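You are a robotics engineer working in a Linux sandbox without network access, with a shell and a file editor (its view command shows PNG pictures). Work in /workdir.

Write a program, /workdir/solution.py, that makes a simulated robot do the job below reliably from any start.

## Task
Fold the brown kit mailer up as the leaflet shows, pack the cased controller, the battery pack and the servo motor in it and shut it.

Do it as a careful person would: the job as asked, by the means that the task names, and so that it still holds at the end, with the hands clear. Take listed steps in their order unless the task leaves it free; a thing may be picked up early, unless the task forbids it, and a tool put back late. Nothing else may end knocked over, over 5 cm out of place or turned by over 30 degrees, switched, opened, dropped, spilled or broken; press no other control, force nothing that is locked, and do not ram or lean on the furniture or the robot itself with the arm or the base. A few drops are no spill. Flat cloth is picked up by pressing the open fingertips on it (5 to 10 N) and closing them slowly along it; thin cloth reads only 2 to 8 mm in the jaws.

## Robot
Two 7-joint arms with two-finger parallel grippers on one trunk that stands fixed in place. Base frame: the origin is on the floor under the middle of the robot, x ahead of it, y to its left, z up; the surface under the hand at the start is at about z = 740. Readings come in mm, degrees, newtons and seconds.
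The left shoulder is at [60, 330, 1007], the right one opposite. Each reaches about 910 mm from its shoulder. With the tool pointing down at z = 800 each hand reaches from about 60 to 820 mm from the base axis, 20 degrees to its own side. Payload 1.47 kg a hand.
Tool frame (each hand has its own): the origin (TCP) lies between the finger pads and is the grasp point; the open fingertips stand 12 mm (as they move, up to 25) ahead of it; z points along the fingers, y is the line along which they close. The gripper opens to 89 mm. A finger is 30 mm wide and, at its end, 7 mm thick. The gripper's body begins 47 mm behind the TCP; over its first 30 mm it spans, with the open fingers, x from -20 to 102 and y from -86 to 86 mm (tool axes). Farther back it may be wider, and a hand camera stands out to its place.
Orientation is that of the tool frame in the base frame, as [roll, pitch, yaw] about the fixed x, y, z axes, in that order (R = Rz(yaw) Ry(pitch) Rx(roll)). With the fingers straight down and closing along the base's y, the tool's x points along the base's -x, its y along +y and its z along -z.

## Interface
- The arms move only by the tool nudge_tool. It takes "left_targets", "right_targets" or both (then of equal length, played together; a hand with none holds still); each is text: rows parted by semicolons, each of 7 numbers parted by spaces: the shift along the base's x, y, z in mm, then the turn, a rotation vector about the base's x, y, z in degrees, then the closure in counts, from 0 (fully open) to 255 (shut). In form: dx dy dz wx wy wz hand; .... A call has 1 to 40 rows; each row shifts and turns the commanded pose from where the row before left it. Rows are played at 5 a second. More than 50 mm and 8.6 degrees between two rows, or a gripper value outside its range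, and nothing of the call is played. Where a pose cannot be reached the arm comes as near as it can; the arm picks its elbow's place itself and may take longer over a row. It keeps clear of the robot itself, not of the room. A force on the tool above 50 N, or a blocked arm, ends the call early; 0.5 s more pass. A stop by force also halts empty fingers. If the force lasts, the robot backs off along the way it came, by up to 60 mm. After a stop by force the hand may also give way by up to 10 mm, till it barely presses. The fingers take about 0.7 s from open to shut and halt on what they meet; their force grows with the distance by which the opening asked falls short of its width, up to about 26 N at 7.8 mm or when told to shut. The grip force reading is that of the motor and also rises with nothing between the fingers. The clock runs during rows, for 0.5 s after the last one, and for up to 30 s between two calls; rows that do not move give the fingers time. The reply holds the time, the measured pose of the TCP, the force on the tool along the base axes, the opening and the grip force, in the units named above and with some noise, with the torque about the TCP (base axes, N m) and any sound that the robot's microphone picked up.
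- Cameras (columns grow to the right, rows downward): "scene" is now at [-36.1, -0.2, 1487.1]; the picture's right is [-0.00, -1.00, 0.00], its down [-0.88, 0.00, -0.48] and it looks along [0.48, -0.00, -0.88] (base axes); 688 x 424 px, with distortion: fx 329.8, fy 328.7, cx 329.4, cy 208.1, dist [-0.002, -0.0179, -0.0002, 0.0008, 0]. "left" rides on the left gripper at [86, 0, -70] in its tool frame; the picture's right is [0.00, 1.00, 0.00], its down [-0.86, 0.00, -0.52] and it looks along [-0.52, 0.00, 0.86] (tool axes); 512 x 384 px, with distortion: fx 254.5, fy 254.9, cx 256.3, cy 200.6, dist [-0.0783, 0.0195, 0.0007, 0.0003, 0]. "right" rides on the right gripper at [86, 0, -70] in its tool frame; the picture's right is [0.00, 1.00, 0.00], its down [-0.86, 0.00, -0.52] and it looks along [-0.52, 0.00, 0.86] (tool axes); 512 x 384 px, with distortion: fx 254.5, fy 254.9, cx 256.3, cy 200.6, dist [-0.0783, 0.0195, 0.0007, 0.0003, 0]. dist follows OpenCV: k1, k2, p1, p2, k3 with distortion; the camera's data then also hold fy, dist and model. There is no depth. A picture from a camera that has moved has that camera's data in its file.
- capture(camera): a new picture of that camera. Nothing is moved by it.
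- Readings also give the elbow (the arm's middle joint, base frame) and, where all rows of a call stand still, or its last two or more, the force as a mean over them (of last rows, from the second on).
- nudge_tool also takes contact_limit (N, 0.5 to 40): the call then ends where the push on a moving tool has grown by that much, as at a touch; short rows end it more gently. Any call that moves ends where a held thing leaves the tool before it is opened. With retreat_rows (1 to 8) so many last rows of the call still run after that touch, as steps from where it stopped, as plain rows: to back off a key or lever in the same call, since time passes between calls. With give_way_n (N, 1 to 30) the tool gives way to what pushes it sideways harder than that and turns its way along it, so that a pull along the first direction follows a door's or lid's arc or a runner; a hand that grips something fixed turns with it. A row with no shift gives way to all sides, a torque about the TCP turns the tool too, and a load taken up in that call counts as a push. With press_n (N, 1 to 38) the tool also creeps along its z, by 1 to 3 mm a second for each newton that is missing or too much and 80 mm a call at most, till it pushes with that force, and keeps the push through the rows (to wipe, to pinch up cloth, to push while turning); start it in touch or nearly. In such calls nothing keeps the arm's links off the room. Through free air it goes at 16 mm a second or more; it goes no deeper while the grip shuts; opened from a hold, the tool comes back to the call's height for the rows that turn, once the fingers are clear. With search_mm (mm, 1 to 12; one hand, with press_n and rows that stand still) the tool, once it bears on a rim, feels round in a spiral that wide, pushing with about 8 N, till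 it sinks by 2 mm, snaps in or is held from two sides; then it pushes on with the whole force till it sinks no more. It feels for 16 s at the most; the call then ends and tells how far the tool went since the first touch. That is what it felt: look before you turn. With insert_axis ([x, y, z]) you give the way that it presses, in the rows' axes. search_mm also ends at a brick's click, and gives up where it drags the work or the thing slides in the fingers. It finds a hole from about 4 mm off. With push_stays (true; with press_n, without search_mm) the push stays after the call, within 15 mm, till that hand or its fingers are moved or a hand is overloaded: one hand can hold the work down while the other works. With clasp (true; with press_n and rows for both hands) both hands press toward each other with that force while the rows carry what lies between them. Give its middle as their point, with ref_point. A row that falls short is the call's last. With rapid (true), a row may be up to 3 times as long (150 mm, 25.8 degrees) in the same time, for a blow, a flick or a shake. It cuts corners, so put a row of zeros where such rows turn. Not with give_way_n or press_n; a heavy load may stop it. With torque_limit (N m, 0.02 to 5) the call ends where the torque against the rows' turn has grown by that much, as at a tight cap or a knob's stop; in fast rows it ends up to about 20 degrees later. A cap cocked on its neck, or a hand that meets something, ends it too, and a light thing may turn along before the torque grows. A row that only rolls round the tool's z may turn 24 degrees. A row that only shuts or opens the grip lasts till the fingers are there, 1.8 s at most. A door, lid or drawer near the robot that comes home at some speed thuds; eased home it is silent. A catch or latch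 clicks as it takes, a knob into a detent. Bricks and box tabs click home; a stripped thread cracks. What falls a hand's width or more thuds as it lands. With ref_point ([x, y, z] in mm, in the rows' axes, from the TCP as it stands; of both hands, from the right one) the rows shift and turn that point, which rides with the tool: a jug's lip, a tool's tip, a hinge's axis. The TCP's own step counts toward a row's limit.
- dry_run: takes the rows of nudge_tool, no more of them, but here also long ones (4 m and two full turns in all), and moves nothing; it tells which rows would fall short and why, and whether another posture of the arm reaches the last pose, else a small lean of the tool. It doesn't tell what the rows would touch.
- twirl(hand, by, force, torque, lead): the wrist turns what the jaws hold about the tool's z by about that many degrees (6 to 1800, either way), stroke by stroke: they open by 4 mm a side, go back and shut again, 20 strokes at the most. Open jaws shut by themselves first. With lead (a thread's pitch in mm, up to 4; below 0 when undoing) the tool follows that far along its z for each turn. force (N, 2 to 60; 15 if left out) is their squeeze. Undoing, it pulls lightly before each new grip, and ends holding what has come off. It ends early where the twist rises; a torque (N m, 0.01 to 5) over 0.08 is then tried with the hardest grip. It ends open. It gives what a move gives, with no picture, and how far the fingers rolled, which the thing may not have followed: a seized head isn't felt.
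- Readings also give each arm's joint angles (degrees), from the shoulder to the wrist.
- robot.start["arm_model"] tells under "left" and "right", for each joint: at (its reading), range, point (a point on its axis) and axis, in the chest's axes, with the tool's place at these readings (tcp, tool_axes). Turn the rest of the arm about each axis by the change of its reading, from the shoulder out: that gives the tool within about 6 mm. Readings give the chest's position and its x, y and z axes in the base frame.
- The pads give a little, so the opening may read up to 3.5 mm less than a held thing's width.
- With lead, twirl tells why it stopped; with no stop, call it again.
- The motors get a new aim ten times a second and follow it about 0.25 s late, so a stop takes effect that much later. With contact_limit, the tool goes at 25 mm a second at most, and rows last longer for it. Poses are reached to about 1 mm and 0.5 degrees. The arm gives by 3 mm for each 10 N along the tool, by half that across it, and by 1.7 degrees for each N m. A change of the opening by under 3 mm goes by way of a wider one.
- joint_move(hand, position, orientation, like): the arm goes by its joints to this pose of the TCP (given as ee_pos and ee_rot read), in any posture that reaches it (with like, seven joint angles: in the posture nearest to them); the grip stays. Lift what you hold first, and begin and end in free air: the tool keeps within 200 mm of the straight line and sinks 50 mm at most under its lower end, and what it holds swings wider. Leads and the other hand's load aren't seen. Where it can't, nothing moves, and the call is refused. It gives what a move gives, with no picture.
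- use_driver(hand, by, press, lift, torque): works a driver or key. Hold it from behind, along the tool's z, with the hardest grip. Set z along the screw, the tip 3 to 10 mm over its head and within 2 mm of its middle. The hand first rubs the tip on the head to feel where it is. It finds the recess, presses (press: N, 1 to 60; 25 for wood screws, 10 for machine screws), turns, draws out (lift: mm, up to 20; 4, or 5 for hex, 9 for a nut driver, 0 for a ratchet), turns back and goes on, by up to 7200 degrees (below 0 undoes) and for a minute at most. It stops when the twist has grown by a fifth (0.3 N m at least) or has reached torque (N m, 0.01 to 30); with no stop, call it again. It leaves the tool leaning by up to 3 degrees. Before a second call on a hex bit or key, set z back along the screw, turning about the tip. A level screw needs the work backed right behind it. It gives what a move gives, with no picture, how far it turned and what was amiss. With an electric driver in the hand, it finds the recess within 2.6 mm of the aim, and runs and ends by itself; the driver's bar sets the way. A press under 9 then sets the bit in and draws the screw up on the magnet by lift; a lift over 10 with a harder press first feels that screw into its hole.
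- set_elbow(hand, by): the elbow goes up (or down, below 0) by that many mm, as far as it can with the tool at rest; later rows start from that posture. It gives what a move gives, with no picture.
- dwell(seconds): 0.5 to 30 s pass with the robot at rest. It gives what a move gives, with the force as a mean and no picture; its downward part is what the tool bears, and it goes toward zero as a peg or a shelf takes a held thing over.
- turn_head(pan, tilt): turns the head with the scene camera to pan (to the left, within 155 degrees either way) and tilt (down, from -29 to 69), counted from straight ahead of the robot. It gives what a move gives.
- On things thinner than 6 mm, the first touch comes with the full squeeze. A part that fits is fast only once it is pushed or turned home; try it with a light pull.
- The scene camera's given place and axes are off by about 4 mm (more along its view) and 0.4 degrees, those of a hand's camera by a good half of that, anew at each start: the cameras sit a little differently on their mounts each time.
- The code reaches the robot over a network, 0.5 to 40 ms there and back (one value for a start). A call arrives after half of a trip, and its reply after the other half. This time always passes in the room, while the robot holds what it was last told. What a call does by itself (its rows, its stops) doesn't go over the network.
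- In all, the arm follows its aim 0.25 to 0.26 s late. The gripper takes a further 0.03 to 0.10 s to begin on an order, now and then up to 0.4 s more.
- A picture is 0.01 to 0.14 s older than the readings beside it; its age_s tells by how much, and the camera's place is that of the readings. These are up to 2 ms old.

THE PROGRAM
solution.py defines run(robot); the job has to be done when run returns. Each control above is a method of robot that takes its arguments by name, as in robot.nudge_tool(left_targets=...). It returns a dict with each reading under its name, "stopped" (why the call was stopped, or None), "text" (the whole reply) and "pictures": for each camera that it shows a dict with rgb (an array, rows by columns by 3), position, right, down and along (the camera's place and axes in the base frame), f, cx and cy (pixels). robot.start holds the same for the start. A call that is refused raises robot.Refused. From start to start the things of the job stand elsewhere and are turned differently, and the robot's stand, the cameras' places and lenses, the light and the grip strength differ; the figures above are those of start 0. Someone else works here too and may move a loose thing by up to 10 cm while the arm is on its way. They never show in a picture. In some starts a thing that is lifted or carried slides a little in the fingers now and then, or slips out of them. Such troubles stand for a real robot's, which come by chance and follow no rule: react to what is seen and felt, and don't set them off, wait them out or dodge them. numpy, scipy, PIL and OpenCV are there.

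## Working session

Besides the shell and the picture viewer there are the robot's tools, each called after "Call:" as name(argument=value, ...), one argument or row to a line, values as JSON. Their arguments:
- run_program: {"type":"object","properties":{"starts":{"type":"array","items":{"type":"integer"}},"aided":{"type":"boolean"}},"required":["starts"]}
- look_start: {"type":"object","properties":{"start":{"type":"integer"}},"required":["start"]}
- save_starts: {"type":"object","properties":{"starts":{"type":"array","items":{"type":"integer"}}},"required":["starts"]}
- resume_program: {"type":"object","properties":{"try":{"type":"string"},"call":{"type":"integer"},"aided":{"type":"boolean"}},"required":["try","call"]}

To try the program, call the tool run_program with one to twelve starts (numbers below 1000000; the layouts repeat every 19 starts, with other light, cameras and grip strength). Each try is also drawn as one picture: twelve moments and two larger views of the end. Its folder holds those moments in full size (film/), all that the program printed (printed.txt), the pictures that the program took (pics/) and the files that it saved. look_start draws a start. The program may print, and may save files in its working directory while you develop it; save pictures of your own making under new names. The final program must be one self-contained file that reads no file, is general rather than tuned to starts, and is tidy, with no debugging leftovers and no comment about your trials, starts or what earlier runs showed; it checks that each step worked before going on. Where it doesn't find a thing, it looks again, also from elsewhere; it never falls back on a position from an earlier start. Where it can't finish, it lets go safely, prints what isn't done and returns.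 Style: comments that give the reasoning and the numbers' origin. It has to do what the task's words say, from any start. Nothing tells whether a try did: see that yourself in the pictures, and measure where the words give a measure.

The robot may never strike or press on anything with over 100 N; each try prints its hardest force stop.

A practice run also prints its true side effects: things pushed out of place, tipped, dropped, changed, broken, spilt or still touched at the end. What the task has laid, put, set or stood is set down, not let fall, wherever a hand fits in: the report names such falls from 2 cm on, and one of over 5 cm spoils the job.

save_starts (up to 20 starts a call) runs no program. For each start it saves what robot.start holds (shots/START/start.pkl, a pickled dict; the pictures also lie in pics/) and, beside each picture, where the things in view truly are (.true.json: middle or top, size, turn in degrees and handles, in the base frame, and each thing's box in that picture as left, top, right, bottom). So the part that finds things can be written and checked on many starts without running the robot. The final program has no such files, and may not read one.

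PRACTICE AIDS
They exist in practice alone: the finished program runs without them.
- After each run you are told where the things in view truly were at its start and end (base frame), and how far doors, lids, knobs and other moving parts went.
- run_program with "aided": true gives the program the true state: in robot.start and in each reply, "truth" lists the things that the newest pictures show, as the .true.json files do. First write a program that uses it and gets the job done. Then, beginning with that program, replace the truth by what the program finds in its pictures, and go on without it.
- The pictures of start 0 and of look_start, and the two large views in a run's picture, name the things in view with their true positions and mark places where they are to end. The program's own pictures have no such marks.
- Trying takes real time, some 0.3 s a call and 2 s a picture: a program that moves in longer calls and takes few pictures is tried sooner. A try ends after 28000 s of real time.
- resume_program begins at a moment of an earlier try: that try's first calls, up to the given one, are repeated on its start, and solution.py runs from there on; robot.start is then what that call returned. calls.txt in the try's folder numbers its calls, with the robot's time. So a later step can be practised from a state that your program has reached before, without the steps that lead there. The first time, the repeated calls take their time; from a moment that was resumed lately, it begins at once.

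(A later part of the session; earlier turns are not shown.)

```bash
cd /workdir; cat dev/ends.py; python3 dev/ends.py 070; ls runs/070_start135 runs/070_start135/pics | head -100
```

```text
import cv2,glob,json,sys,numpy as np
T=[]
for d in sorted(glob.glob(f'/workdir/runs/{sys.argv[1]}_*')):
    fs=sorted(glob.glob(d+'/pics/*_scene.png'))[-2:]; r=[]
    for f in fs:
        p=json.load(open(f[:-4]+'.json')); q=np.array([p['right'],p['down'],p['along']])@(np.array([450,0,800])-p['position'])
        u,v=int(q[0]/q[2]*p['f']+p['cx']),int(q[1]/q[2]*p['f']+p['cy'])
        a=cv2.resize(cv2.imread(f)[v-50:v+45,u-62:u+62],None,fx=2,fy=2,interpolation=cv2.INTER_CUBIC); r.append((255*(a/255.)**.7).astype('uint8'))
    a=np.hstack(r); cv2.putText(a,d.split('start')[1],(3,14),0,.5,(0,255,255)); T.append(a)
while len(T)%3: T.append(T[0]*0)
cv2.imwrite('/tmp/ends.png',np.vstack([np.hstack(T[i:i+3]) for i in range(0,len(T),3)]))
runs/070_start135:
calls.txt
film
film.png
pics
printed.txt
solution.py

runs/070_start135/pics:
000_left.json
000_left.png
000_right.json
000_right.png
000_scene.json
000_scene.png
005_scene.json
005_scene.png
007_left.json
007_left.png
008_right.json
008_right.png
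011_left.json
011_left.png
012_right.json
012_right.png
017_scene.json
017_scene.png
019_right.json
019_right.png
023_right.json
023_right.png
037_scene.json
037_scene.png
043_left.json
043_left.png
044_right.json
044_right.png
045_scene.json
045_scene.png
050_scene.json
050_scene.png
083_left.json
083_left.png
084_right.json
084_right.png
085_scene.json
085_scene.png
108_scene.json
108_scene.png
122_left.json
122_left.png
123_right.json
123_right.png
124_scene.json
124_scene.png
140_left.json
140_left.png
141_right.json
141_right.png
142_scene.json
142_scene.png
158_left.json
158_left.png
159_right.json
159_right.png
160_scene.json
160_scene.png
171_scene.json
171_scene.png
191_left.json
191_left.png
192_right.json
192_right.png
193_scene.json
193_scene.png
203_scene.json
203_scene.png
223_left.json
223_left.png
224_right.json
224_right.png
225_scene.json
225_scene.png
227_right.json
227_right.png
230_right.json
230_right.png
244_left.json
244_left.png
245_right.json
245_right.png
246_scene.json
246_scene.png
248_left.json
248_left.png
251_left.json
251_left.png
254_left.json
254_left.png
257_left.json
```

View /tmp/ends.png

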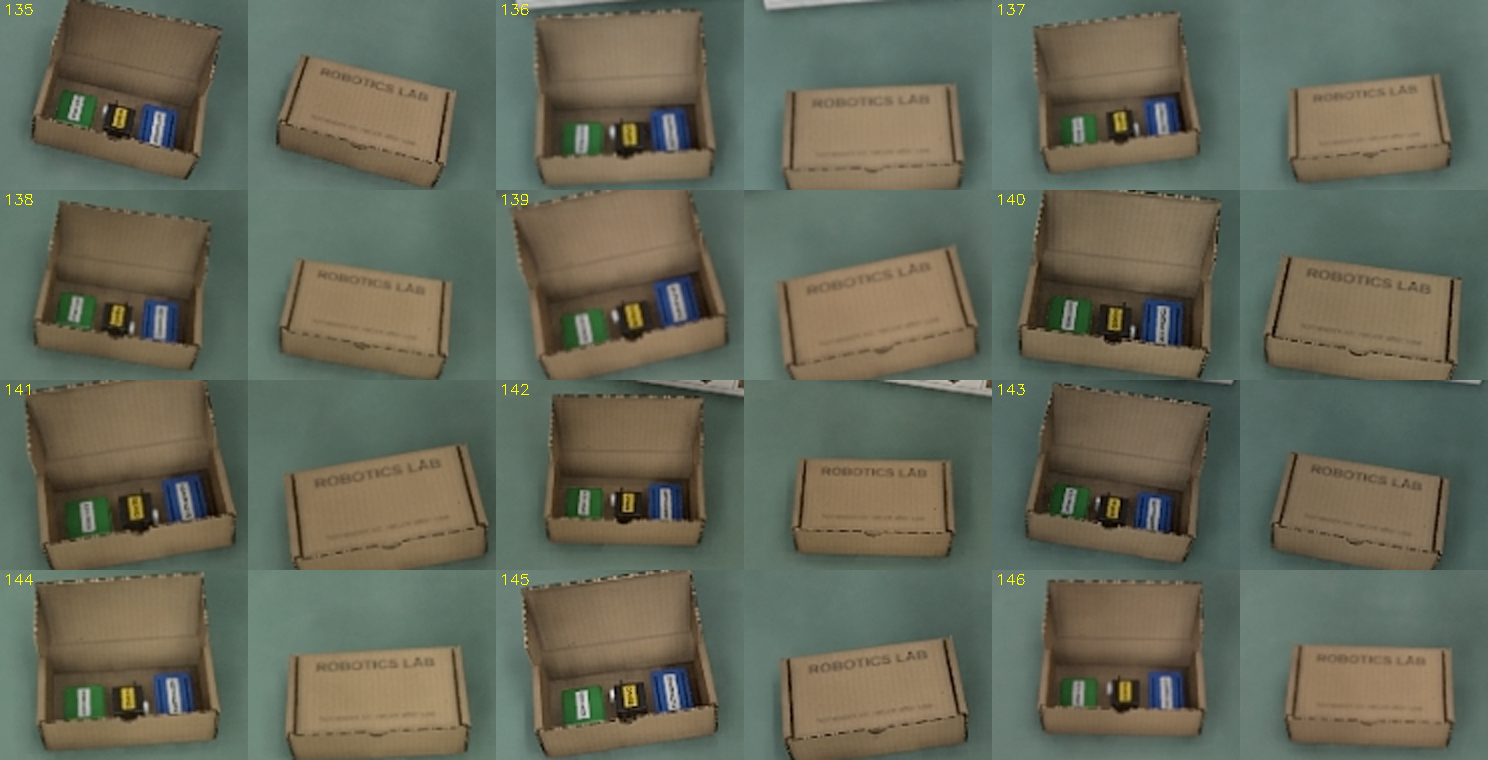

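Call:
run_program(
  starts=[147,148,149,150,151,152,153],
)

```text
start 147: the program ran to its end; ended at 769 s after 333 calls; force stops 0; side effects: none; picture: runs/071_start147/film.png
truly, at the start (base frame, mm): brown kit mailer middle [554.0, -21.0, 741.0], turned -99.0 degrees; cased controller middle [591.0, -350.0, 749.0], turned -3.0 degrees; brown kit mailer inside top [558.0, -22.0, 743.0], turned -99.0 degrees; battery pack middle [684.0, 242.0, 748.0], turned 61.0 degrees; servo motor middle [494.0, 297.0, 750.0], turned -145.0 degrees; brown kit mailer right inner wall middle [521.0, -225.0, 741.0], turned to 0.0 degrees (shut 90.0, open 0.0); brown kit mailer right wall top middle [526.0, -191.0, 741.0], turned to 0.0 degrees (shut 90.0, open 0.0); brown kit mailer right outer wall middle [532.0, -155.0, 741.0], turned to -0.0 degrees (shut 90.0, open 0.0); brown kit mailer right back ear middle [620.0, -159.0, 741.0], turned to 0.0 degrees (shut 90.0, open 0.0); brown kit mailer left front ear middle [488.0, 117.0, 741.0], turned to -0.0 degrees (shut 90.0, open 0.0); brown kit mailer right front ear middle [447.0, -130.0, 741.0], turned to -0.0 degrees (shut 90.0, open 0.0); brown kit mailer right lid wing middle [710.0, -164.0, 741.0], turned to 0.0 degrees (shut 90.0, open 0.0); brown kit mailer left wall top middle [582.0, 149.0, 741.0], turned to 0.0 degrees (shut 90.0, open 0.0); brown kit mailer left inner wall middle [588.0, 183.0, 741.0], turned to 0.0 degrees (shut 90.0, open 0.0); brown kit mailer left outer wall middle [576.0, 113.0, 741.0], turned to -0.0 degrees (shut 90.0, open 0.0); brown kit mailer front wall middle [467.0, -7.0, 741.0], turned to 0.0 degrees (shut 90.0, open 0.0)
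truly, at the end (base frame, mm): brown kit mailer left wall top middle [435.0, 104.0, 807.0], turned to 80.9 degrees (shut 90.0, open 0.0); brown kit mailer right wall top middle [433.0, -97.0, 807.0], turned to 80.8 degrees (shut 90.0, open 0.0); brown kit mailer left lid wing middle [436.0, 96.0, 782.0], turned to 89.1 degrees (shut 90.0, open 0.0); brown kit mailer left outer wall middle [435.0, 107.0, 774.0], turned to 89.6 degrees (shut 90.0, open 0.0); brown kit mailer right lid wing middle [433.0, -89.0, 782.0], turned to 89.3 degrees (shut 90.0, open 0.0); brown kit mailer right outer wall middle [433.0, -100.0, 774.0], turned to 89.6 degrees (shut 90.0, open 0.0); brown kit mailer left inner wall middle [435.0, 100.0, 776.0], turned to 98.3 degrees (shut 90.0, open 0.0); brown kit mailer right inner wall middle [433.0, -93.0, 776.0], turned to 98.5 degrees (shut 90.0, open 0.0); brown kit mailer lid middle [434.0, 3.0, 806.0], turned to 89.4 degrees (shut 90.0, open 0.0); brown kit mailer back wall middle [490.0, 3.0, 774.0], turned to 91.2 degrees (shut 90.0, open 0.0); brown kit mailer tuck flap middle [380.0, 4.0, 776.0], turned to 90.2 degrees (shut 90.0, open 0.0); brown kit mailer front wall middle [377.0, 4.0, 774.0], turned to 89.2 degrees (shut 90.0, open 0.0)
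truly, parts that move: brown kit mailer right inner wall turns from 90 (shut) to 0 (open) degrees: 0 at the start, 0 to 111.1 on the way, 98.5 at the end; brown kit mailer right wall top turns from 90 (shut) to 0 (open) degrees: 0 at the start, 0 to 93.8 on the way, 80.8 at the end; brown kit mailer right outer wall turns from 90 (shut) to 0 (open) degrees: -0 at the start, -0 to 90.4 on the way, 89.6 at the end; brown kit mailer right back ear turns from 90 (shut) to 0 (open) degrees: 0 at the start, -1.1 to 137.6 on the way, 89.5 at the end; brown kit mailer left front ear turns from 90 (shut) to 0 (open) degrees: -0 at the start, -22.7 to 149.1 on the way, 89.5 at the end; brown kit mailer right front ear turns from 90 (shut) to 0 (open) degrees: -0 at the start, -22.7 to 148.5 on the way, 89.5 at the end; brown kit mailer right lid wing turns from 90 (shut) to 0 (open) degrees: 0 at the start, -0.1 to 158.2 on the way, 89.3 at the end; brown kit mailer left wall top turns from 90 (shut) to 0 (open) degrees: 0 at the start, -0.3 to 98.6 on the way, 80.9 at the end
The mailer is folded, packed and shut.

start 148: the program ran to its end; ended at 759 s after 324 calls; force stops 0; side effects: none; picture: runs/071_start148/film.png
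truly, at the start (base frame, mm): brown kit mailer middle [368.0, -137.0, 741.0], turned -51.0 degrees; cased controller middle [388.0, -467.0, 749.0], turned -106.0 degrees; brown kit mailer inside top [371.0, -134.0, 743.0], turned -51.0 degrees; battery pack middle [537.0, 191.0, 748.0], turned 120.0 degrees; servo motor middle [393.0, 175.0, 750.0], turned -39.0 degrees; brown kit mailer right wall top middle [476.0, -270.0, 741.0], turned to 0.0 degrees (shut 90.0, open 0.0); brown kit mailer right outer wall middle [454.0, -242.0, 741.0], turned to -0.0 degrees (shut 90.0, open 0.0); brown kit mailer right inner wall middle [498.0, -298.0, 741.0], turned to 0.0 degrees (shut 90.0, open 0.0); brown kit mailer right front ear middle [379.0, -289.0, 741.0], turned to -0.0 degrees (shut 90.0, open 0.0); brown kit mailer right back ear middle [515.0, -179.0, 741.0], turned to 0.0 degrees (shut 90.0, open 0.0); brown kit mailer front wall middle [299.0, -193.0, 741.0], turned to 0.0 degrees (shut 90.0, open 0.0); brown kit mailer back wall middle [437.0, -81.0, 741.0], turned to -0.0 degrees (shut 90.0, open 0.0); brown kit mailer right lid wing middle [578.0, -115.0, 741.0], turned to 0.0 degrees (shut 90.0, open 0.0); brown kit mailer left lid wing middle [431.0, 64.0, 741.0], turned to 0.0 degrees (shut 90.0, open 0.0); brown kit mailer left back ear middle [357.0, 15.0, 741.0], turned to 0.0 degrees (shut 90.0, open 0.0); brown kit mailer lid middle [504.0, -26.0, 741.0], turned to -0.0 degrees (shut 90.0, open 0.0)
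truly, at the end (base frame, mm): brown kit mailer left wall top middle [425.0, 97.0, 807.0], turned to 81.9 degrees (shut 90.0, open 0.0); brown kit mailer right wall top middle [419.0, -103.0, 807.0], turned to 80.7 degrees (shut 90.0, open 0.0); brown kit mailer left outer wall middle [425.0, 101.0, 774.0], turned to 89.6 degrees (shut 90.0, open 0.0); brown kit mailer left lid wing middle [426.0, 89.0, 780.0], turned to 89.1 degrees (shut 90.0, open 0.0); brown kit mailer left inner wall middle [425.0, 94.0, 775.0], turned to 97.4 degrees (shut 90.0, open 0.0); brown kit mailer right outer wall middle [419.0, -106.0, 774.0], turned to 89.6 degrees (shut 90.0, open 0.0); brown kit mailer right lid wing middle [420.0, -95.0, 780.0], turned to 90.0 degrees (shut 90.0, open 0.0); brown kit mailer right inner wall middle [419.0, -99.0, 776.0], turned to 98.6 degrees (shut 90.0, open 0.0); brown kit mailer lid middle [422.0, -3.0, 804.0], turned to 91.2 degrees (shut 90.0, open 0.0); brown kit mailer back wall middle [478.0, -5.0, 774.0], turned to 91.2 degrees (shut 90.0, open 0.0); brown kit mailer front wall middle [365.0, -1.0, 774.0], turned to 89.2 degrees (shut 90.0, open 0.0); leaflet middle [772.0, -202.0, 873.0], turned -91.0 degrees
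truly, parts that move: brown kit mailer right wall top turns from 90 (shut) to 0 (open) degrees: 0 at the start, -0.3 to 90.2 on the way, 80.7 at the end; brown kit mailer right outer wall turns from 90 (shut) to 0 (open) degrees: -0 at the start, -0 to 90.4 on the way, 89.6 at the end; brown kit mailer right inner wall turns from 90 (shut) to 0 (open) degrees: 0 at the start, 0 to 110.4 on the way, 98.6 at the end; brown kit mailer right front ear turns from 90 (shut) to 0 (open) degrees: -0 at the start, -23.9 to 144.8 on the way, 89.5 at the end; brown kit mailer right back ear turns from 90 (shut) to 0 (open) degrees: 0 at the start, -9.1 to 143 on the way, 89.5 at the end; brown kit mailer front wall turns from 90 (shut) to 0 (open) degrees: 0 at the start, -0.8 to 147 on the way, 89.2 at the end; brown kit mailer back wall turns from 90 (shut) to 0 (open) degrees: -0 at the start, -0 to 140.5 on the way, 91.2 at the end; brown kit mailer right lid wing turns from 90 (shut) to 0 (open) degrees: 0 at the start, -0.5 to 159.7 on the way, 90 at the end
The mailer is folded, packed and shut.

start 149: the program ran to its end; ended at 798 s after 347 calls; force stops 0; side effects: none; picture: runs/071_start149/film.png
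truly, at the start (base frame, mm): brown kit mailer middle [516.0, -49.0, 741.0], turned -126.0 degrees; cased controller middle [474.0, -307.0, 749.0], turned 171.0 degrees; brown kit mailer inside top [519.0, -51.0, 743.0], turned -126.0 degrees; battery pack middle [588.0, 271.0, 748.0], turned 63.0 degrees; servo motor middle [736.0, 134.0, 750.0], turned 50.0 degrees; brown kit mailer right outer wall middle [437.0, -159.0, 741.0], turned to -0.0 degrees (shut 90.0, open 0.0); brown kit mailer right wall top middle [416.0, -188.0, 741.0], turned to 0.0 degrees (shut 90.0, open 0.0); brown kit mailer right front ear middle [372.0, -99.0, 741.0], turned to -0.0 degrees (shut 90.0, open 0.0); brown kit mailer right inner wall middle [395.0, -217.0, 741.0], turned to 0.0 degrees (shut 90.0, open 0.0); brown kit mailer right back ear middle [514.0, -202.0, 741.0], turned to 0.0 degrees (shut 90.0, open 0.0); brown kit mailer left front ear middle [518.0, 104.0, 741.0], turned to -0.0 degrees (shut 90.0, open 0.0); brown kit mailer front wall middle [444.0, 3.0, 741.0], turned to 0.0 degrees (shut 90.0, open 0.0); brown kit mailer back wall middle [589.0, -101.0, 741.0], turned to -0.0 degrees (shut 90.0, open 0.0); brown kit mailer right lid wing middle [592.0, -246.0, 741.0], turned to 0.0 degrees (shut 90.0, open 0.0); brown kit mailer left outer wall middle [596.0, 61.0, 741.0], turned to -0.0 degrees (shut 90.0, open 0.0); brown kit mailer left wall top middle [617.0, 90.0, 741.0], turned to 0.0 degrees (shut 90.0, open 0.0)
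truly, at the end (base frame, mm): brown kit mailer left wall top middle [424.0, 98.0, 807.0], turned to 84.7 degrees (shut 90.0, open 0.0); brown kit mailer right wall top middle [421.0, -102.0, 807.0], turned to 81.7 degrees (shut 90.0, open 0.0); brown kit mailer left outer wall middle [424.0, 102.0, 774.0], turned to 89.6 degrees (shut 90.0, open 0.0); brown kit mailer left lid wing middle [425.0, 90.0, 780.0], turned to 89.1 degrees (shut 90.0, open 0.0); brown kit mailer right outer wall middle [421.0, -105.0, 774.0], turned to 89.6 degrees (shut 90.0, open 0.0); brown kit mailer right lid wing middle [423.0, -94.0, 780.0], turned to 89.1 degrees (shut 90.0, open 0.0); brown kit mailer left inner wall middle [424.0, 94.0, 775.0], turned to 94.6 degrees (shut 90.0, open 0.0); brown kit mailer right inner wall middle [421.0, -98.0, 776.0], turned to 97.6 degrees (shut 90.0, open 0.0); brown kit mailer lid middle [423.0, -2.0, 804.0], turned to 91.2 degrees (shut 90.0, open 0.0); brown kit mailer back wall middle [479.0, -3.0, 774.0], turned to 91.2 degrees (shut 90.0, open 0.0); brown kit mailer front wall middle [366.0, -1.0, 774.0], turned to 89.2 degrees (shut 90.0, open 0.0)
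truly, parts that move: brown kit mailer right outer wall turns from 90 (shut) to 0 (open) degrees: -0 at the start, -0 to 90.4 on the way, 89.6 at the end; brown kit mailer right wall top turns from 90 (shut) to 0 (open) degrees: 0 at the start, 0 to 93.9 on the way, 81.7 at the end; brown kit mailer right front ear turns from 90 (shut) to 0 (open) degrees: -0 at the start, -26 to 147.1 on the way, 89.5 at the end; brown kit mailer right inner wall turns from 90 (shut) to 0 (open) degrees: 0 at the start, 0 to 111.2 on the way, 97.6 at the end; brown kit mailer right back ear turns from 90 (shut) to 0 (open) degrees: 0 at the start, -1.3 to 142.6 on the way, 89.5 at the end; brown kit mailer left front ear turns from 90 (shut) to 0 (open) degrees: -0 at the start, -26 to 149.4 on the way, 89.5 at the end; brown kit mailer front wall turns from 90 (shut) to 0 (open) degrees: 0 at the start, -0.6 to 147.7 on the way, 89.2 at the end; brown kit mailer back wall turns from 90 (shut) to 0 (open) degrees: -0 at the start, -0 to 140.3 on the way, 91.2 at the end
The mailer is folded, packed and shut.

start 150: the program ran to its end; ended at 832 s after 357 calls; force stops 0; side effects: none; picture: runs/071_start150/film.png
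truly, at the start (base frame, mm): brown kit mailer middle [372.0, 33.0, 741.0], turned -100.0 degrees; cased controller middle [495.0, -227.0, 749.0], turned -53.0 degrees; brown kit mailer inside top [376.0, 32.0, 743.0], turned -100.0 degrees; battery pack middle [534.0, 271.0, 748.0], turned 158.0 degrees; servo motor middle [388.0, 348.0, 750.0], turned -162.0 degrees; brown kit mailer right outer wall middle [350.0, -101.0, 741.0], turned to -0.0 degrees (shut 90.0, open 0.0); brown kit mailer right back ear middle [438.0, -105.0, 741.0], turned to 0.0 degrees (shut 90.0, open 0.0); brown kit mailer right wall top middle [344.0, -137.0, 741.0], turned to 0.0 degrees (shut 90.0, open 0.0); brown kit mailer left inner wall middle [406.0, 237.0, 741.0], turned to 0.0 degrees (shut 90.0, open 0.0); brown kit mailer back wall middle [460.0, 18.0, 741.0], turned to -0.0 degrees (shut 90.0, open 0.0); brown kit mailer right inner wall middle [338.0, -171.0, 741.0], turned to 0.0 degrees (shut 90.0, open 0.0); brown kit mailer right front ear middle [265.0, -76.0, 741.0], turned to -0.0 degrees (shut 90.0, open 0.0); brown kit mailer left wall top middle [401.0, 202.0, 741.0], turned to 0.0 degrees (shut 90.0, open 0.0); brown kit mailer right lid wing middle [527.0, -111.0, 741.0], turned to 0.0 degrees (shut 90.0, open 0.0); brown kit mailer front wall middle [285.0, 48.0, 741.0], turned to 0.0 degrees (shut 90.0, open 0.0); brown kit mailer lid middle [546.0, 4.0, 741.0], turned to -0.0 degrees (shut 90.0, open 0.0)
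truly, at the end (base frame, mm): brown kit mailer left wall top middle [424.0, 101.0, 807.0], turned to 81.2 degrees (shut 90.0, open 0.0); brown kit mailer right wall top middle [418.0, -99.0, 807.0], turned to 83.8 degrees (shut 90.0, open 0.0); brown kit mailer left outer wall middle [424.0, 105.0, 774.0], turned to 89.6 degrees (shut 90.0, open 0.0); brown kit mailer left lid wing middle [425.0, 93.0, 780.0], turned to 89.1 degrees (shut 90.0, open 0.0); brown kit mailer right outer wall middle [418.0, -102.0, 774.0], turned to 89.6 degrees (shut 90.0, open 0.0); brown kit mailer right lid wing middle [419.0, -91.0, 780.0], turned to 89.1 degrees (shut 90.0, open 0.0); brown kit mailer left inner wall middle [424.0, 98.0, 776.0], turned to 98.1 degrees (shut 90.0, open 0.0); brown kit mailer right inner wall middle [418.0, -95.0, 775.0], turned to 95.5 degrees (shut 90.0, open 0.0); brown kit mailer lid middle [421.0, 1.0, 804.0], turned to 91.2 degrees (shut 90.0, open 0.0); brown kit mailer back wall middle [477.0, -1.0, 774.0], turned to 91.2 degrees (shut 90.0, open 0.0); brown kit mailer front wall middle [364.0, 3.0, 774.0], turned to 89.2 degrees (shut 90.0, open 0.0); leaflet middle [772.0, 17.0, 873.0], turned -93.0 degrees
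truly, parts that move: brown kit mailer right outer wall turns from 90 (shut) to 0 (open) degrees: -0 at the start, -0 to 90.3 on the way, 89.6 at the end; brown kit mailer right back ear turns from 90 (shut) to 0 (open) degrees: 0 at the start, -1.2 to 144 on the way, 89.5 at the end; brown kit mailer right wall top turns from 90 (shut) to 0 (open) degrees: 0 at the start, 0 to 94.2 on the way, 83.8 at the end; brown kit mailer left inner wall turns from 90 (shut) to 0 (open) degrees: 0 at the start, 0 to 110.3 on the way, 98.1 at the end; brown kit mailer back wall turns from 90 (shut) to 0 (open) degrees: -0 at the start, -0 to 140.8 on the way, 91.2 at the end; brown kit mailer right inner wall turns from 90 (shut) to 0 (open) degrees: 0 at the start, 0 to 111.8 on the way, 95.5 at the end; brown kit mailer right front ear turns from 90 (shut) to 0 (open) degrees: -0 at the start, -21.6 to 149.2 on the way, 89.5 at the end; brown kit mailer left wall top turns from 90 (shut) to 0 (open) degrees: 0 at the start, -0.4 to 99.3 on the way, 81.2 at the end
An attempt to lock the right side wall failed: the tabs have not clicked home.
The mailer is folded, packed and shut.

start 151: the program ran to its end; ended at 850 s after 372 calls; force stops 0; side effects: none; picture: runs/071_start151/film.png
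truly, at the start (base frame, mm): brown kit mailer middle [375.0, -40.0, 741.0], turned -67.0 degrees; cased controller middle [472.0, -384.0, 749.0], turned -87.0 degrees; brown kit mailer inside top [379.0, -38.0, 743.0], turned -67.0 degrees; battery pack middle [417.0, 220.0, 748.0], turned 174.0 degrees; servo motor middle [465.0, 320.0, 750.0], turned -175.0 degrees; brown kit mailer right outer wall middle [429.0, -165.0, 741.0], turned to -0.0 degrees (shut 90.0, open 0.0); brown kit mailer right wall top middle [443.0, -198.0, 741.0], turned to 0.0 degrees (shut 90.0, open 0.0); brown kit mailer right back ear middle [505.0, -120.0, 741.0], turned to 0.0 degrees (shut 90.0, open 0.0); brown kit mailer right inner wall middle [457.0, -230.0, 741.0], turned to 0.0 degrees (shut 90.0, open 0.0); brown kit mailer left back ear middle [406.0, 110.0, 741.0], turned to 0.0 degrees (shut 90.0, open 0.0); brown kit mailer left lid wing middle [491.0, 136.0, 741.0], turned to 0.0 degrees (shut 90.0, open 0.0); brown kit mailer right front ear middle [344.0, -189.0, 741.0], turned to -0.0 degrees (shut 90.0, open 0.0); brown kit mailer left wall top middle [307.0, 118.0, 741.0], turned to 0.0 degrees (shut 90.0, open 0.0); brown kit mailer left outer wall middle [321.0, 85.0, 741.0], turned to -0.0 degrees (shut 90.0, open 0.0); brown kit mailer left inner wall middle [293.0, 150.0, 741.0], turned to 0.0 degrees (shut 90.0, open 0.0); brown kit mailer back wall middle [457.0, -5.0, 741.0], turned to -0.0 degrees (shut 90.0, open 0.0)
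truly, at the end (base frame, mm): brown kit mailer right wall top middle [426.0, -98.0, 807.0], turned to 80.9 degrees (shut 90.0, open 0.0); brown kit mailer left wall top middle [428.0, 103.0, 807.0], turned to 84.4 degrees (shut 90.0, open 0.0); brown kit mailer right outer wall middle [426.0, -101.0, 774.0], turned to 89.6 degrees (shut 90.0, open 0.0); brown kit mailer right lid wing middle [427.0, -89.0, 780.0], turned to 90.2 degrees (shut 90.0, open 0.0); brown kit mailer left outer wall middle [428.0, 106.0, 774.0], turned to 89.6 degrees (shut 90.0, open 0.0); brown kit mailer right inner wall middle [426.0, -94.0, 776.0], turned to 98.4 degrees (shut 90.0, open 0.0); brown kit mailer left lid wing middle [429.0, 95.0, 780.0], turned to 89.1 degrees (shut 90.0, open 0.0); brown kit mailer left inner wall middle [428.0, 99.0, 775.0], turned to 94.9 degrees (shut 90.0, open 0.0); brown kit mailer lid middle [427.0, 3.0, 804.0], turned to 91.2 degrees (shut 90.0, open 0.0); brown kit mailer back wall middle [483.0, 2.0, 774.0], turned to 91.2 degrees (shut 90.0, open 0.0); brown kit mailer front wall middle [370.0, 3.0, 774.0], turned to 89.1 degrees (shut 90.0, open 0.0); leaflet middle [804.0, -162.0, 873.0], turned -103.0 degrees
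truly, parts that move: brown kit mailer right outer wall turns from 90 (shut) to 0 (open) degrees: -0 at the start, -0 to 90.4 on the way, 89.6 at the end; brown kit mailer right wall top turns from 90 (shut) to 0 (open) degrees: 0 at the start, -0.3 to 97.9 on the way, 80.9 at the end; brown kit mailer right back ear turns from 90 (shut) to 0 (open) degrees: 0 at the start, -12.1 to 137.4 on the way, 89.5 at the end; brown kit mailer right inner wall turns from 90 (shut) to 0 (open) degrees: 0 at the start, 0 to 110.2 on the way, 98.4 at the end; brown kit mailer left back ear turns from 90 (shut) to 0 (open) degrees: 0 at the start, -1.1 to 143.2 on the way, 89.5 at the end; brown kit mailer left lid wing turns from 90 (shut) to 0 (open) degrees: 0 at the start, 0 to 160 on the way, 89.1 at the end; brown kit mailer right front ear turns from 90 (shut) to 0 (open) degrees: -0 at the start, -22.8 to 153.3 on the way, 89.5 at the end; brown kit mailer left wall top turns from 90 (shut) to 0 (open) degrees: 0 at the start, 0 to 99.4 on the way, 84.4 at the end
An attempt to fold in the right ears failed: the right back ear crease has sprung back to 46 degrees.
An attempt to pack the servo motor failed: stopped in row 3 (left hand): the held thing left the tool; the commanded pose is now the measured one.
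The mailer is folded, packed and shut.

start 152: the program ran to its end; ended at 732 s after 308 calls; force stops 0; side effects: none; picture: runs/071_start152/film.png
truly, at the start (base frame, mm): brown kit mailer middle [328.0, 77.0, 741.0], turned -92.0 degrees; cased controller middle [285.0, -394.0, 749.0], turned 126.0 degrees; brown kit mailer inside top [332.0, 76.0, 743.0], turned -92.0 degrees; battery pack middle [404.0, 343.0, 748.0], turned -171.0 degrees; servo motor middle [507.0, 344.0, 750.0], turned -96.0 degrees; brown kit mailer right lid wing middle [500.0, -45.0, 741.0], turned to 0.0 degrees (shut 90.0, open 0.0); brown kit mailer right back ear middle [411.0, -51.0, 742.0], turned to 0.0 degrees (shut 90.0, open 0.0); brown kit mailer lid middle [504.0, 71.0, 741.0], turned to -0.0 degrees (shut 90.0, open 0.0); brown kit mailer right outer wall middle [323.0, -59.0, 742.0], turned to 0.0 degrees (shut 90.0, open 0.0); brown kit mailer back wall middle [417.0, 74.0, 741.0], turned to -0.0 degrees (shut 90.0, open 0.0); brown kit mailer right wall top middle [322.0, -95.0, 742.0], turned to 0.0 degrees (shut 90.0, open 0.0); brown kit mailer right inner wall middle [321.0, -130.0, 742.0], turned to 0.0 degrees (shut 90.0, open 0.0); brown kit mailer left inner wall middle [335.0, 284.0, 742.0], turned to 0.0 degrees (shut 90.0, open 0.0); brown kit mailer left wall top middle [333.0, 248.0, 742.0], turned to 0.0 degrees (shut 90.0, open 0.0); brown kit mailer tuck flap middle [588.0, 68.0, 741.0], turned to -0.0 degrees (shut 90.0, open 0.0); brown kit mailer left outer wall middle [332.0, 213.0, 741.0], turned to 0.0 degrees (shut 90.0, open 0.0)
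truly, at the end (base frame, mm): brown kit mailer left wall top middle [427.0, 99.0, 807.0], turned to 80.8 degrees (shut 90.0, open 0.0); brown kit mailer right wall top middle [425.0, -101.0, 807.0], turned to 80.9 degrees (shut 90.0, open 0.0); brown kit mailer left outer wall middle [427.0, 102.0, 774.0], turned to 89.6 degrees (shut 90.0, open 0.0); brown kit mailer right outer wall middle [425.0, -105.0, 774.0], turned to 89.6 degrees (shut 90.0, open 0.0); brown kit mailer left lid wing middle [428.0, 91.0, 780.0], turned to 89.1 degrees (shut 90.0, open 0.0); brown kit mailer right lid wing middle [427.0, -93.0, 780.0], turned to 89.2 degrees (shut 90.0, open 0.0); brown kit mailer left inner wall middle [426.0, 95.0, 776.0], turned to 98.5 degrees (shut 90.0, open 0.0); brown kit mailer right inner wall middle [425.0, -97.0, 776.0], turned to 98.4 degrees (shut 90.0, open 0.0); brown kit mailer lid middle [426.0, -1.0, 804.0], turned to 91.2 degrees (shut 90.0, open 0.0); brown kit mailer back wall middle [482.0, -1.0, 774.0], turned to 91.2 degrees (shut 90.0, open 0.0); brown kit mailer front wall middle [369.0, -1.0, 774.0], turned to 89.2 degrees (shut 90.0, open 0.0); leaflet middle [772.0, -3.0, 873.0], turned -96.0 degrees
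truly, parts that move: brown kit mailer right lid wing turns from 90 (shut) to 0 (open) degrees: 0 at the start, 0 to 158.4 on the way, 89.2 at the end; brown kit mailer right back ear turns from 90 (shut) to 0 (open) degrees: 0 at the start, -1.2 to 140.8 on the way, 89.5 at the end; brown kit mailer lid turns from 90 (shut) to 0 (open) degrees: -0 at the start, -2.2 to 91.2 on the way, 91.2 at the end; brown kit mailer right outer wall turns from 90 (shut) to 0 (open) degrees: 0 at the start, 0 to 90.4 on the way, 89.6 at the end; brown kit mailer back wall turns from 90 (shut) to 0 (open) degrees: -0 at the start, -0 to 140.7 on the way, 91.2 at the end; brown kit mailer right wall top turns from 90 (shut) to 0 (open) degrees: 0 at the start, 0 to 90.5 on the way, 80.9 at the end; brown kit mailer right inner wall turns from 90 (shut) to 0 (open) degrees: 0 at the start, 0 to 110.9 on the way, 98.4 at the end; brown kit mailer left inner wall turns from 90 (shut) to 0 (open) degrees: 0 at the start, 0 to 111.1 on the way, 98.5 at the end
The mailer is folded, packed and shut.

start 153: the program ran to its end; ended at 815 s after 358 calls; force stops 0; side effects: none; picture: runs/071_start153/film.png
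truly, at the start (base frame, mm): brown kit mailer middle [374.0, -22.0, 741.0], turned -85.0 degrees; cased controller middle [415.0, -422.0, 749.0], turned -131.0 degrees; brown kit mailer inside top [378.0, -22.0, 743.0], turned -85.0 degrees; battery pack middle [544.0, 235.0, 748.0], turned -180.0 degrees; servo motor middle [409.0, 290.0, 750.0], turned 101.0 degrees; brown kit mailer left back ear middle [450.0, 110.0, 741.0], turned to 0.0 degrees (shut 90.0, open 0.0); brown kit mailer left lid wing middle [540.0, 108.0, 741.0], turned to 0.0 degrees (shut 90.0, open 0.0); brown kit mailer left inner wall middle [356.0, 184.0, 741.0], turned to 0.0 degrees (shut 90.0, open 0.0); brown kit mailer left wall top middle [359.0, 149.0, 741.0], turned to 0.0 degrees (shut 90.0, open 0.0); brown kit mailer left outer wall middle [362.0, 113.0, 741.0], turned to -0.0 degrees (shut 90.0, open 0.0); brown kit mailer right wall top middle [388.0, -193.0, 741.0], turned to 0.0 degrees (shut 90.0, open 0.0); brown kit mailer right outer wall middle [385.0, -158.0, 741.0], turned to -0.0 degrees (shut 90.0, open 0.0); brown kit mailer right back ear middle [471.0, -139.0, 741.0], turned to 0.0 degrees (shut 90.0, open 0.0); brown kit mailer right inner wall middle [391.0, -228.0, 741.0], turned to 0.0 degrees (shut 90.0, open 0.0); brown kit mailer lid middle [549.0, -7.0, 741.0], turned to -0.0 degrees (shut 90.0, open 0.0); brown kit mailer back wall middle [462.0, -15.0, 741.0], turned to -0.0 degrees (shut 90.0, open 0.0)
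truly, at the end (base frame, mm): brown kit mailer left wall top middle [426.0, 97.0, 807.0], turned to 82.2 degrees (shut 90.0, open 0.0); brown kit mailer right wall top middle [420.0, -104.0, 807.0], turned to 81.0 degrees (shut 90.0, open 0.0); brown kit mailer left outer wall middle [426.0, 100.0, 774.0], turned to 89.6 degrees (shut 90.0, open 0.0); brown kit mailer left lid wing middle [427.0, 89.0, 780.0], turned to 89.1 degrees (shut 90.0, open 0.0); brown kit mailer right lid wing middle [422.0, -96.0, 780.0], turned to 89.1 degrees (shut 90.0, open 0.0); brown kit mailer right outer wall middle [420.0, -107.0, 774.0], turned to 89.6 degrees (shut 90.0, open 0.0); brown kit mailer left inner wall middle [426.0, 93.0, 775.0], turned to 97.1 degrees (shut 90.0, open 0.0); brown kit mailer right inner wall middle [421.0, -100.0, 776.0], turned to 98.2 degrees (shut 90.0, open 0.0); brown kit mailer lid middle [424.0, -4.0, 804.0], turned to 91.2 degrees (shut 90.0, open 0.0); brown kit mailer back wall middle [479.0, -5.0, 774.0], turned to 91.2 degrees (shut 90.0, open 0.0); brown kit mailer front wall middle [366.0, -2.0, 774.0], turned to 89.1 degrees (shut 90.0, open 0.0); leaflet middle [809.0, 1.0, 873.0], turned -86.0 degrees
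truly, parts that move: brown kit mailer left back ear turns from 90 (shut) to 0 (open) degrees: 0 at the start, -9.9 to 142.3 on the way, 89.5 at the end; brown kit mailer left lid wing turns from 90 (shut) to 0 (open) degrees: 0 at the start, 0 to 158 on the way, 89.1 at the end; brown kit mailer left inner wall turns from 90 (shut) to 0 (open) degrees: 0 at the start, 0 to 110.5 on the way, 97.1 at the end; brown kit mailer left wall top turns from 90 (shut) to 0 (open) degrees: 0 at the start, 0 to 98.9 on the way, 82.2 at the end; brown kit mailer left outer wall turns from 90 (shut) to 0 (open) degrees: -0 at the start, -0 to 90.4 on the way, 89.6 at the end; brown kit mailer right wall top turns from 90 (shut) to 0 (open) degrees: 0 at the start, -0.3 to 89.9 on the way, 81 at the end; brown kit mailer right outer wall turns from 90 (shut) to 0 (open) degrees: -0 at the start, -0 to 90.3 on the way, 89.6 at the end; brown kit mailer right back ear turns from 90 (shut) to 0 (open) degrees: 0 at the start, -9.9 to 140.6 on the way, 89.5 at the end
An attempt to pack the battery pack failed: stopped in row 26 (left hand): the held thing left the tool; the commanded pose is now the measured one.
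The mailer is folded, packed and shut.
```

```bash
cd /workdir; for s in 135 138 142; do echo $s; ls runs/070_start$s/pics/*.png | sed 's/.*\///; s/.png//' | tr '\n' ' '; echo; done
```

```text
135
000_left 000_right 000_scene 005_scene 007_left 008_right 011_left 012_right 017_scene 019_right 023_right 037_scene 043_left 044_right 045_scene 050_scene 083_left 084_right 085_scene 108_scene 122_left 123_right 124_scene 140_left 141_right 142_scene 158_left 159_right 160_scene 171_scene 191_left 192_right 193_scene 203_scene 223_left 224_right 225_scene 227_right 230_right 244_left 245_right 246_scene 248_left 251_left 254_left 257_left 271_left 272_right 273_scene 275_left 278_left 289_left 290_right 291_scene 293_left 296_left 310_left 311_right 312_scene 325_left 326_right 327_scene 339_left 340_right 341_scene 354_left 355_right 356_scene 371_left 372_right 373_scene 
138
000_left 000_right 000_scene 005_scene 007_left 008_right 011_left 012_right 017_scene 019_right 023_right 037_scene 040_left 043_left 047_left 050_left 063_left 064_right 065_scene 070_scene 076_left 077_right 078_scene 083_scene 112_left 113_right 115_scene 134_scene 147_left 148_right 149_scene 165_left 166_right 167_scene 183_left 184_right 185_scene 196_scene 216_left 217_right 218_scene 228_scene 248_left 249_right 250_scene 252_right 255_right 270_left 271_right 272_scene 274_left 277_left 291_left 292_right 293_scene 295_left 298_left 313_left 314_right 315_scene 328_left 329_right 330_scene 342_left 343_right 344_scene 356_left 357_right 358_scene 373_left 374_right 375_scene 
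142
000_left 000_right 000_scene 005_scene 007_left 008_right 011_left 012_right 017_scene 019_left 023_left 036_left 037_right 038_scene 043_scene 045_left 049_left 063_scene 069_left 070_right 071_scene 079_scene 110_left 111_right 112_scene 133_scene 146_left 147_right 148_scene 164_left 165_right 166_scene 182_left 183_right 184_scene 195_scene 215_left 216_right 217_scene 227_scene 247_left 248_right 249_scene 251_right 254_right 268_left 269_right 270_scene 272_left 275_left 289_left 290_right 291_scene 293_left 296_left 310_left 311_right 312_scene 325_left 326_right 327_scene 340_left 341_right 342_scene 354_left 355_right 356_scene 371_left 372_right 373_scene 
```

```bash
cd /workdir; python3 dev/ends.py 071; for s in 151 153; do echo $s; ls runs/071_start$s/pics/*.png | sed 's/.*\///; s/.png//' | tail -48 | tr '\n' ' '; echo; done; sed -n 232,290p runs/071_start153/calls.txt | tr '\n' ';'
```

```text
151
181_left 182_right 183_scene 199_left 200_right 201_scene 211_scene 231_left 232_right 233_scene 243_scene 262_left 263_right 264_scene 266_right 269_right 283_left 284_right 285_scene 287_left 290_left 305_left 306_right 307_scene 309_left 312_left 315_left 318_left 328_left 329_right 330_scene 332_left 335_left 350_left 351_right 352_scene 364_left 365_right 366_scene 378_left 379_right 380_scene 392_left 393_right 394_scene 409_left 410_right 411_scene 
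153
160_right 161_scene 177_left 178_right 179_scene 190_scene 210_left 211_right 212_scene 222_scene 242_left 243_right 244_scene 246_right 249_right 263_left 264_right 265_scene 267_left 270_left 281_left 282_right 283_scene 285_left 288_left 300_scene 302_left 305_left 319_left 320_right 321_scene 323_left 326_left 340_left 341_right 342_scene 354_left 355_right 356_scene 368_left 369_right 370_scene 382_left 383_right 384_scene 399_left 400_right 401_scene 
232 534.7 s capture;233 537.4 s nudge_tool;234 538.3 s nudge_tool;235 543.9 s nudge_tool;236 546.0 s nudge_tool;237 548.1 s nudge_tool;238 549.0 s nudge_tool;239 552.1 s joint_move;240 554.8 s joint_move;241 558.3 s nudge_tool;242 558.3 s capture;243 558.3 s capture;244 558.3 s capture;245 566.4 s nudge_tool;246 566.4 s capture;247 567.8 s nudge_tool;248 569.5 s nudge_tool;249 569.5 s capture;250 572.4 s nudge_tool;251 573.3 s nudge_tool;252 575.2 s nudge_tool;253 577.6 s nudge_tool;254 579.4 s nudge_tool;255 580.7 s nudge_tool;256 582.0 s nudge_tool;257 584.7 s joint_move;258 587.4 s joint_move;259 589.1 s nudge_tool;260 589.1 s capture;261 592.8 s nudge_tool;262 592.8 s capture;263 594.2 s nudge_tool;264 595.9 s nudge_tool;265 595.9 s capture;266 598.8 s nudge_tool;267 599.7 s nudge_tool;268 605.6 s nudge_tool;269 609.0 s nudge_tool;270 610.7 s nudge_tool;271 612.0 s nudge_tool;272 614.2 s nudge_tool;273 616.4 s nudge_tool;274 617.3 s nudge_tool;275 620.9 s joint_move;276 622.8 s joint_move;277 627.1 s nudge_tool;278 627.1 s capture;279 627.1 s capture;280 627.1 s capture;281 633.8 s nudge_tool;282 633.9 s capture;283 635.3 s nudge_tool;284 637.0 s nudge_tool;285 637.0 s capture;286 639.8 s nudge_tool;287 640.7 s nudge_tool;288 647.6 s nudge_tool;289 650.8 s nudge_tool;290 652.5 s nudge_tool;
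```

View /tmp/ends.png

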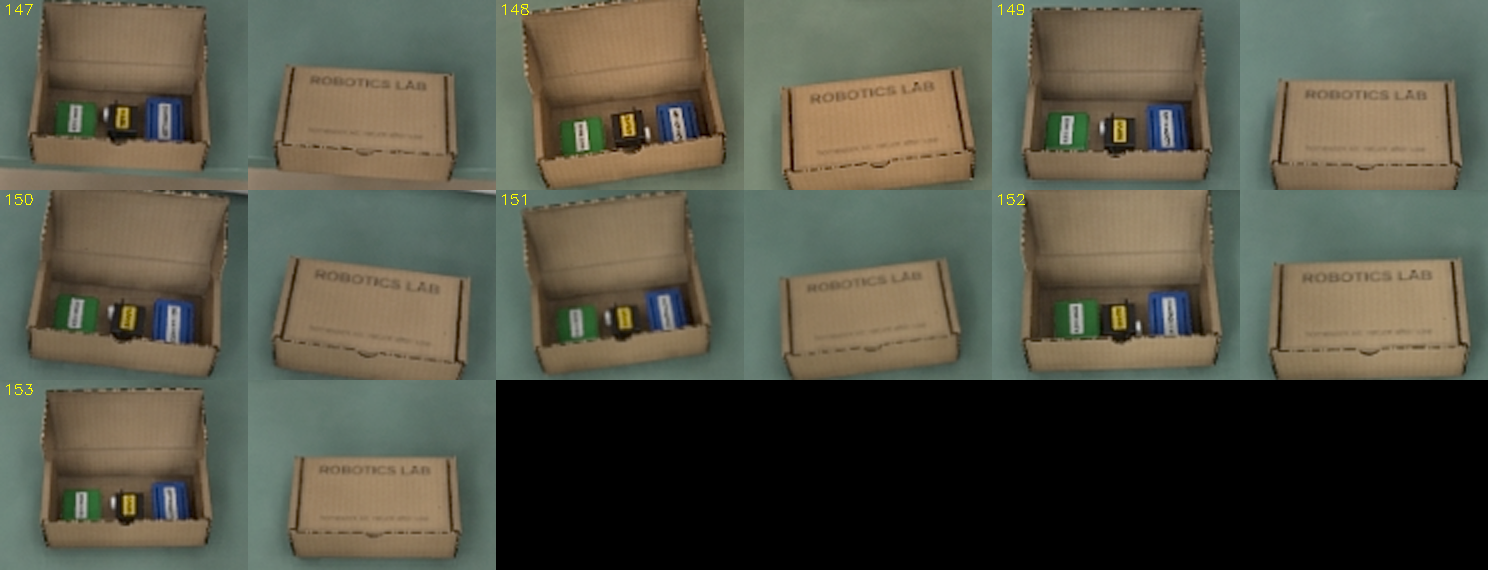

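```bash
cd /workdir; python3 - <<'EOF'
import cv2,numpy as np
L=[('070_start135','291'),('070_start138','065'),('070_start142','038'),('071_start151','330'),('071_start153','283'),('071_start153','300')]
T=[]
for d,n in L:
    a=cv2.imread(f'runs/{d}/pics/{n}_scene.png'); a=cv2.resize(a,None,fx=.75,fy=.75,interpolation=cv2.INTER_AREA); cv2.putText(a,d+' '+n,(5,18),0,.55,(0,255,255)); T.append(a)
cv2.imwrite('/tmp/slips.png',np.vstack([np.hstack(T[:3]),np.hstack(T[3:])]))
EOF
cmp solution.py dev/solution_070.py && cmp solution.py runs/071_start153/solution.py && echo "solution.py is the tested build"; grep -nE "open\(|imwrite|truth|pickle|\bstart [0-9]|print\(" solution.py; python3 -m pyflakes solution.py 2>&1 | head
```

```text
solution.py is the tested build
1117:            print(f"An attempt to {what} failed: {trouble}.")
1126:            print(f"Not done: {', '.join(what for what, *_ in STEPS[number:])}.")
1128:    print("The mailer is folded, packed and shut.")
python3.13: No module named pyflakes
```

View /tmp/slips.png

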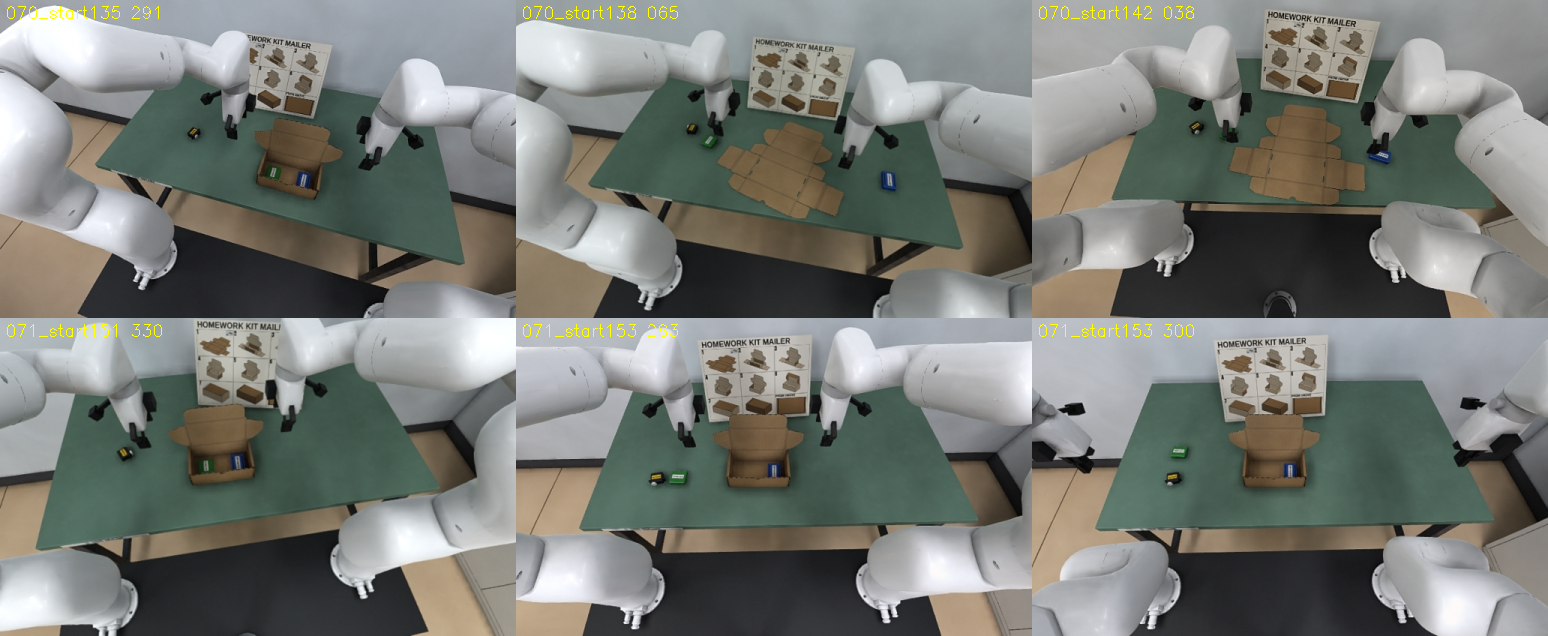

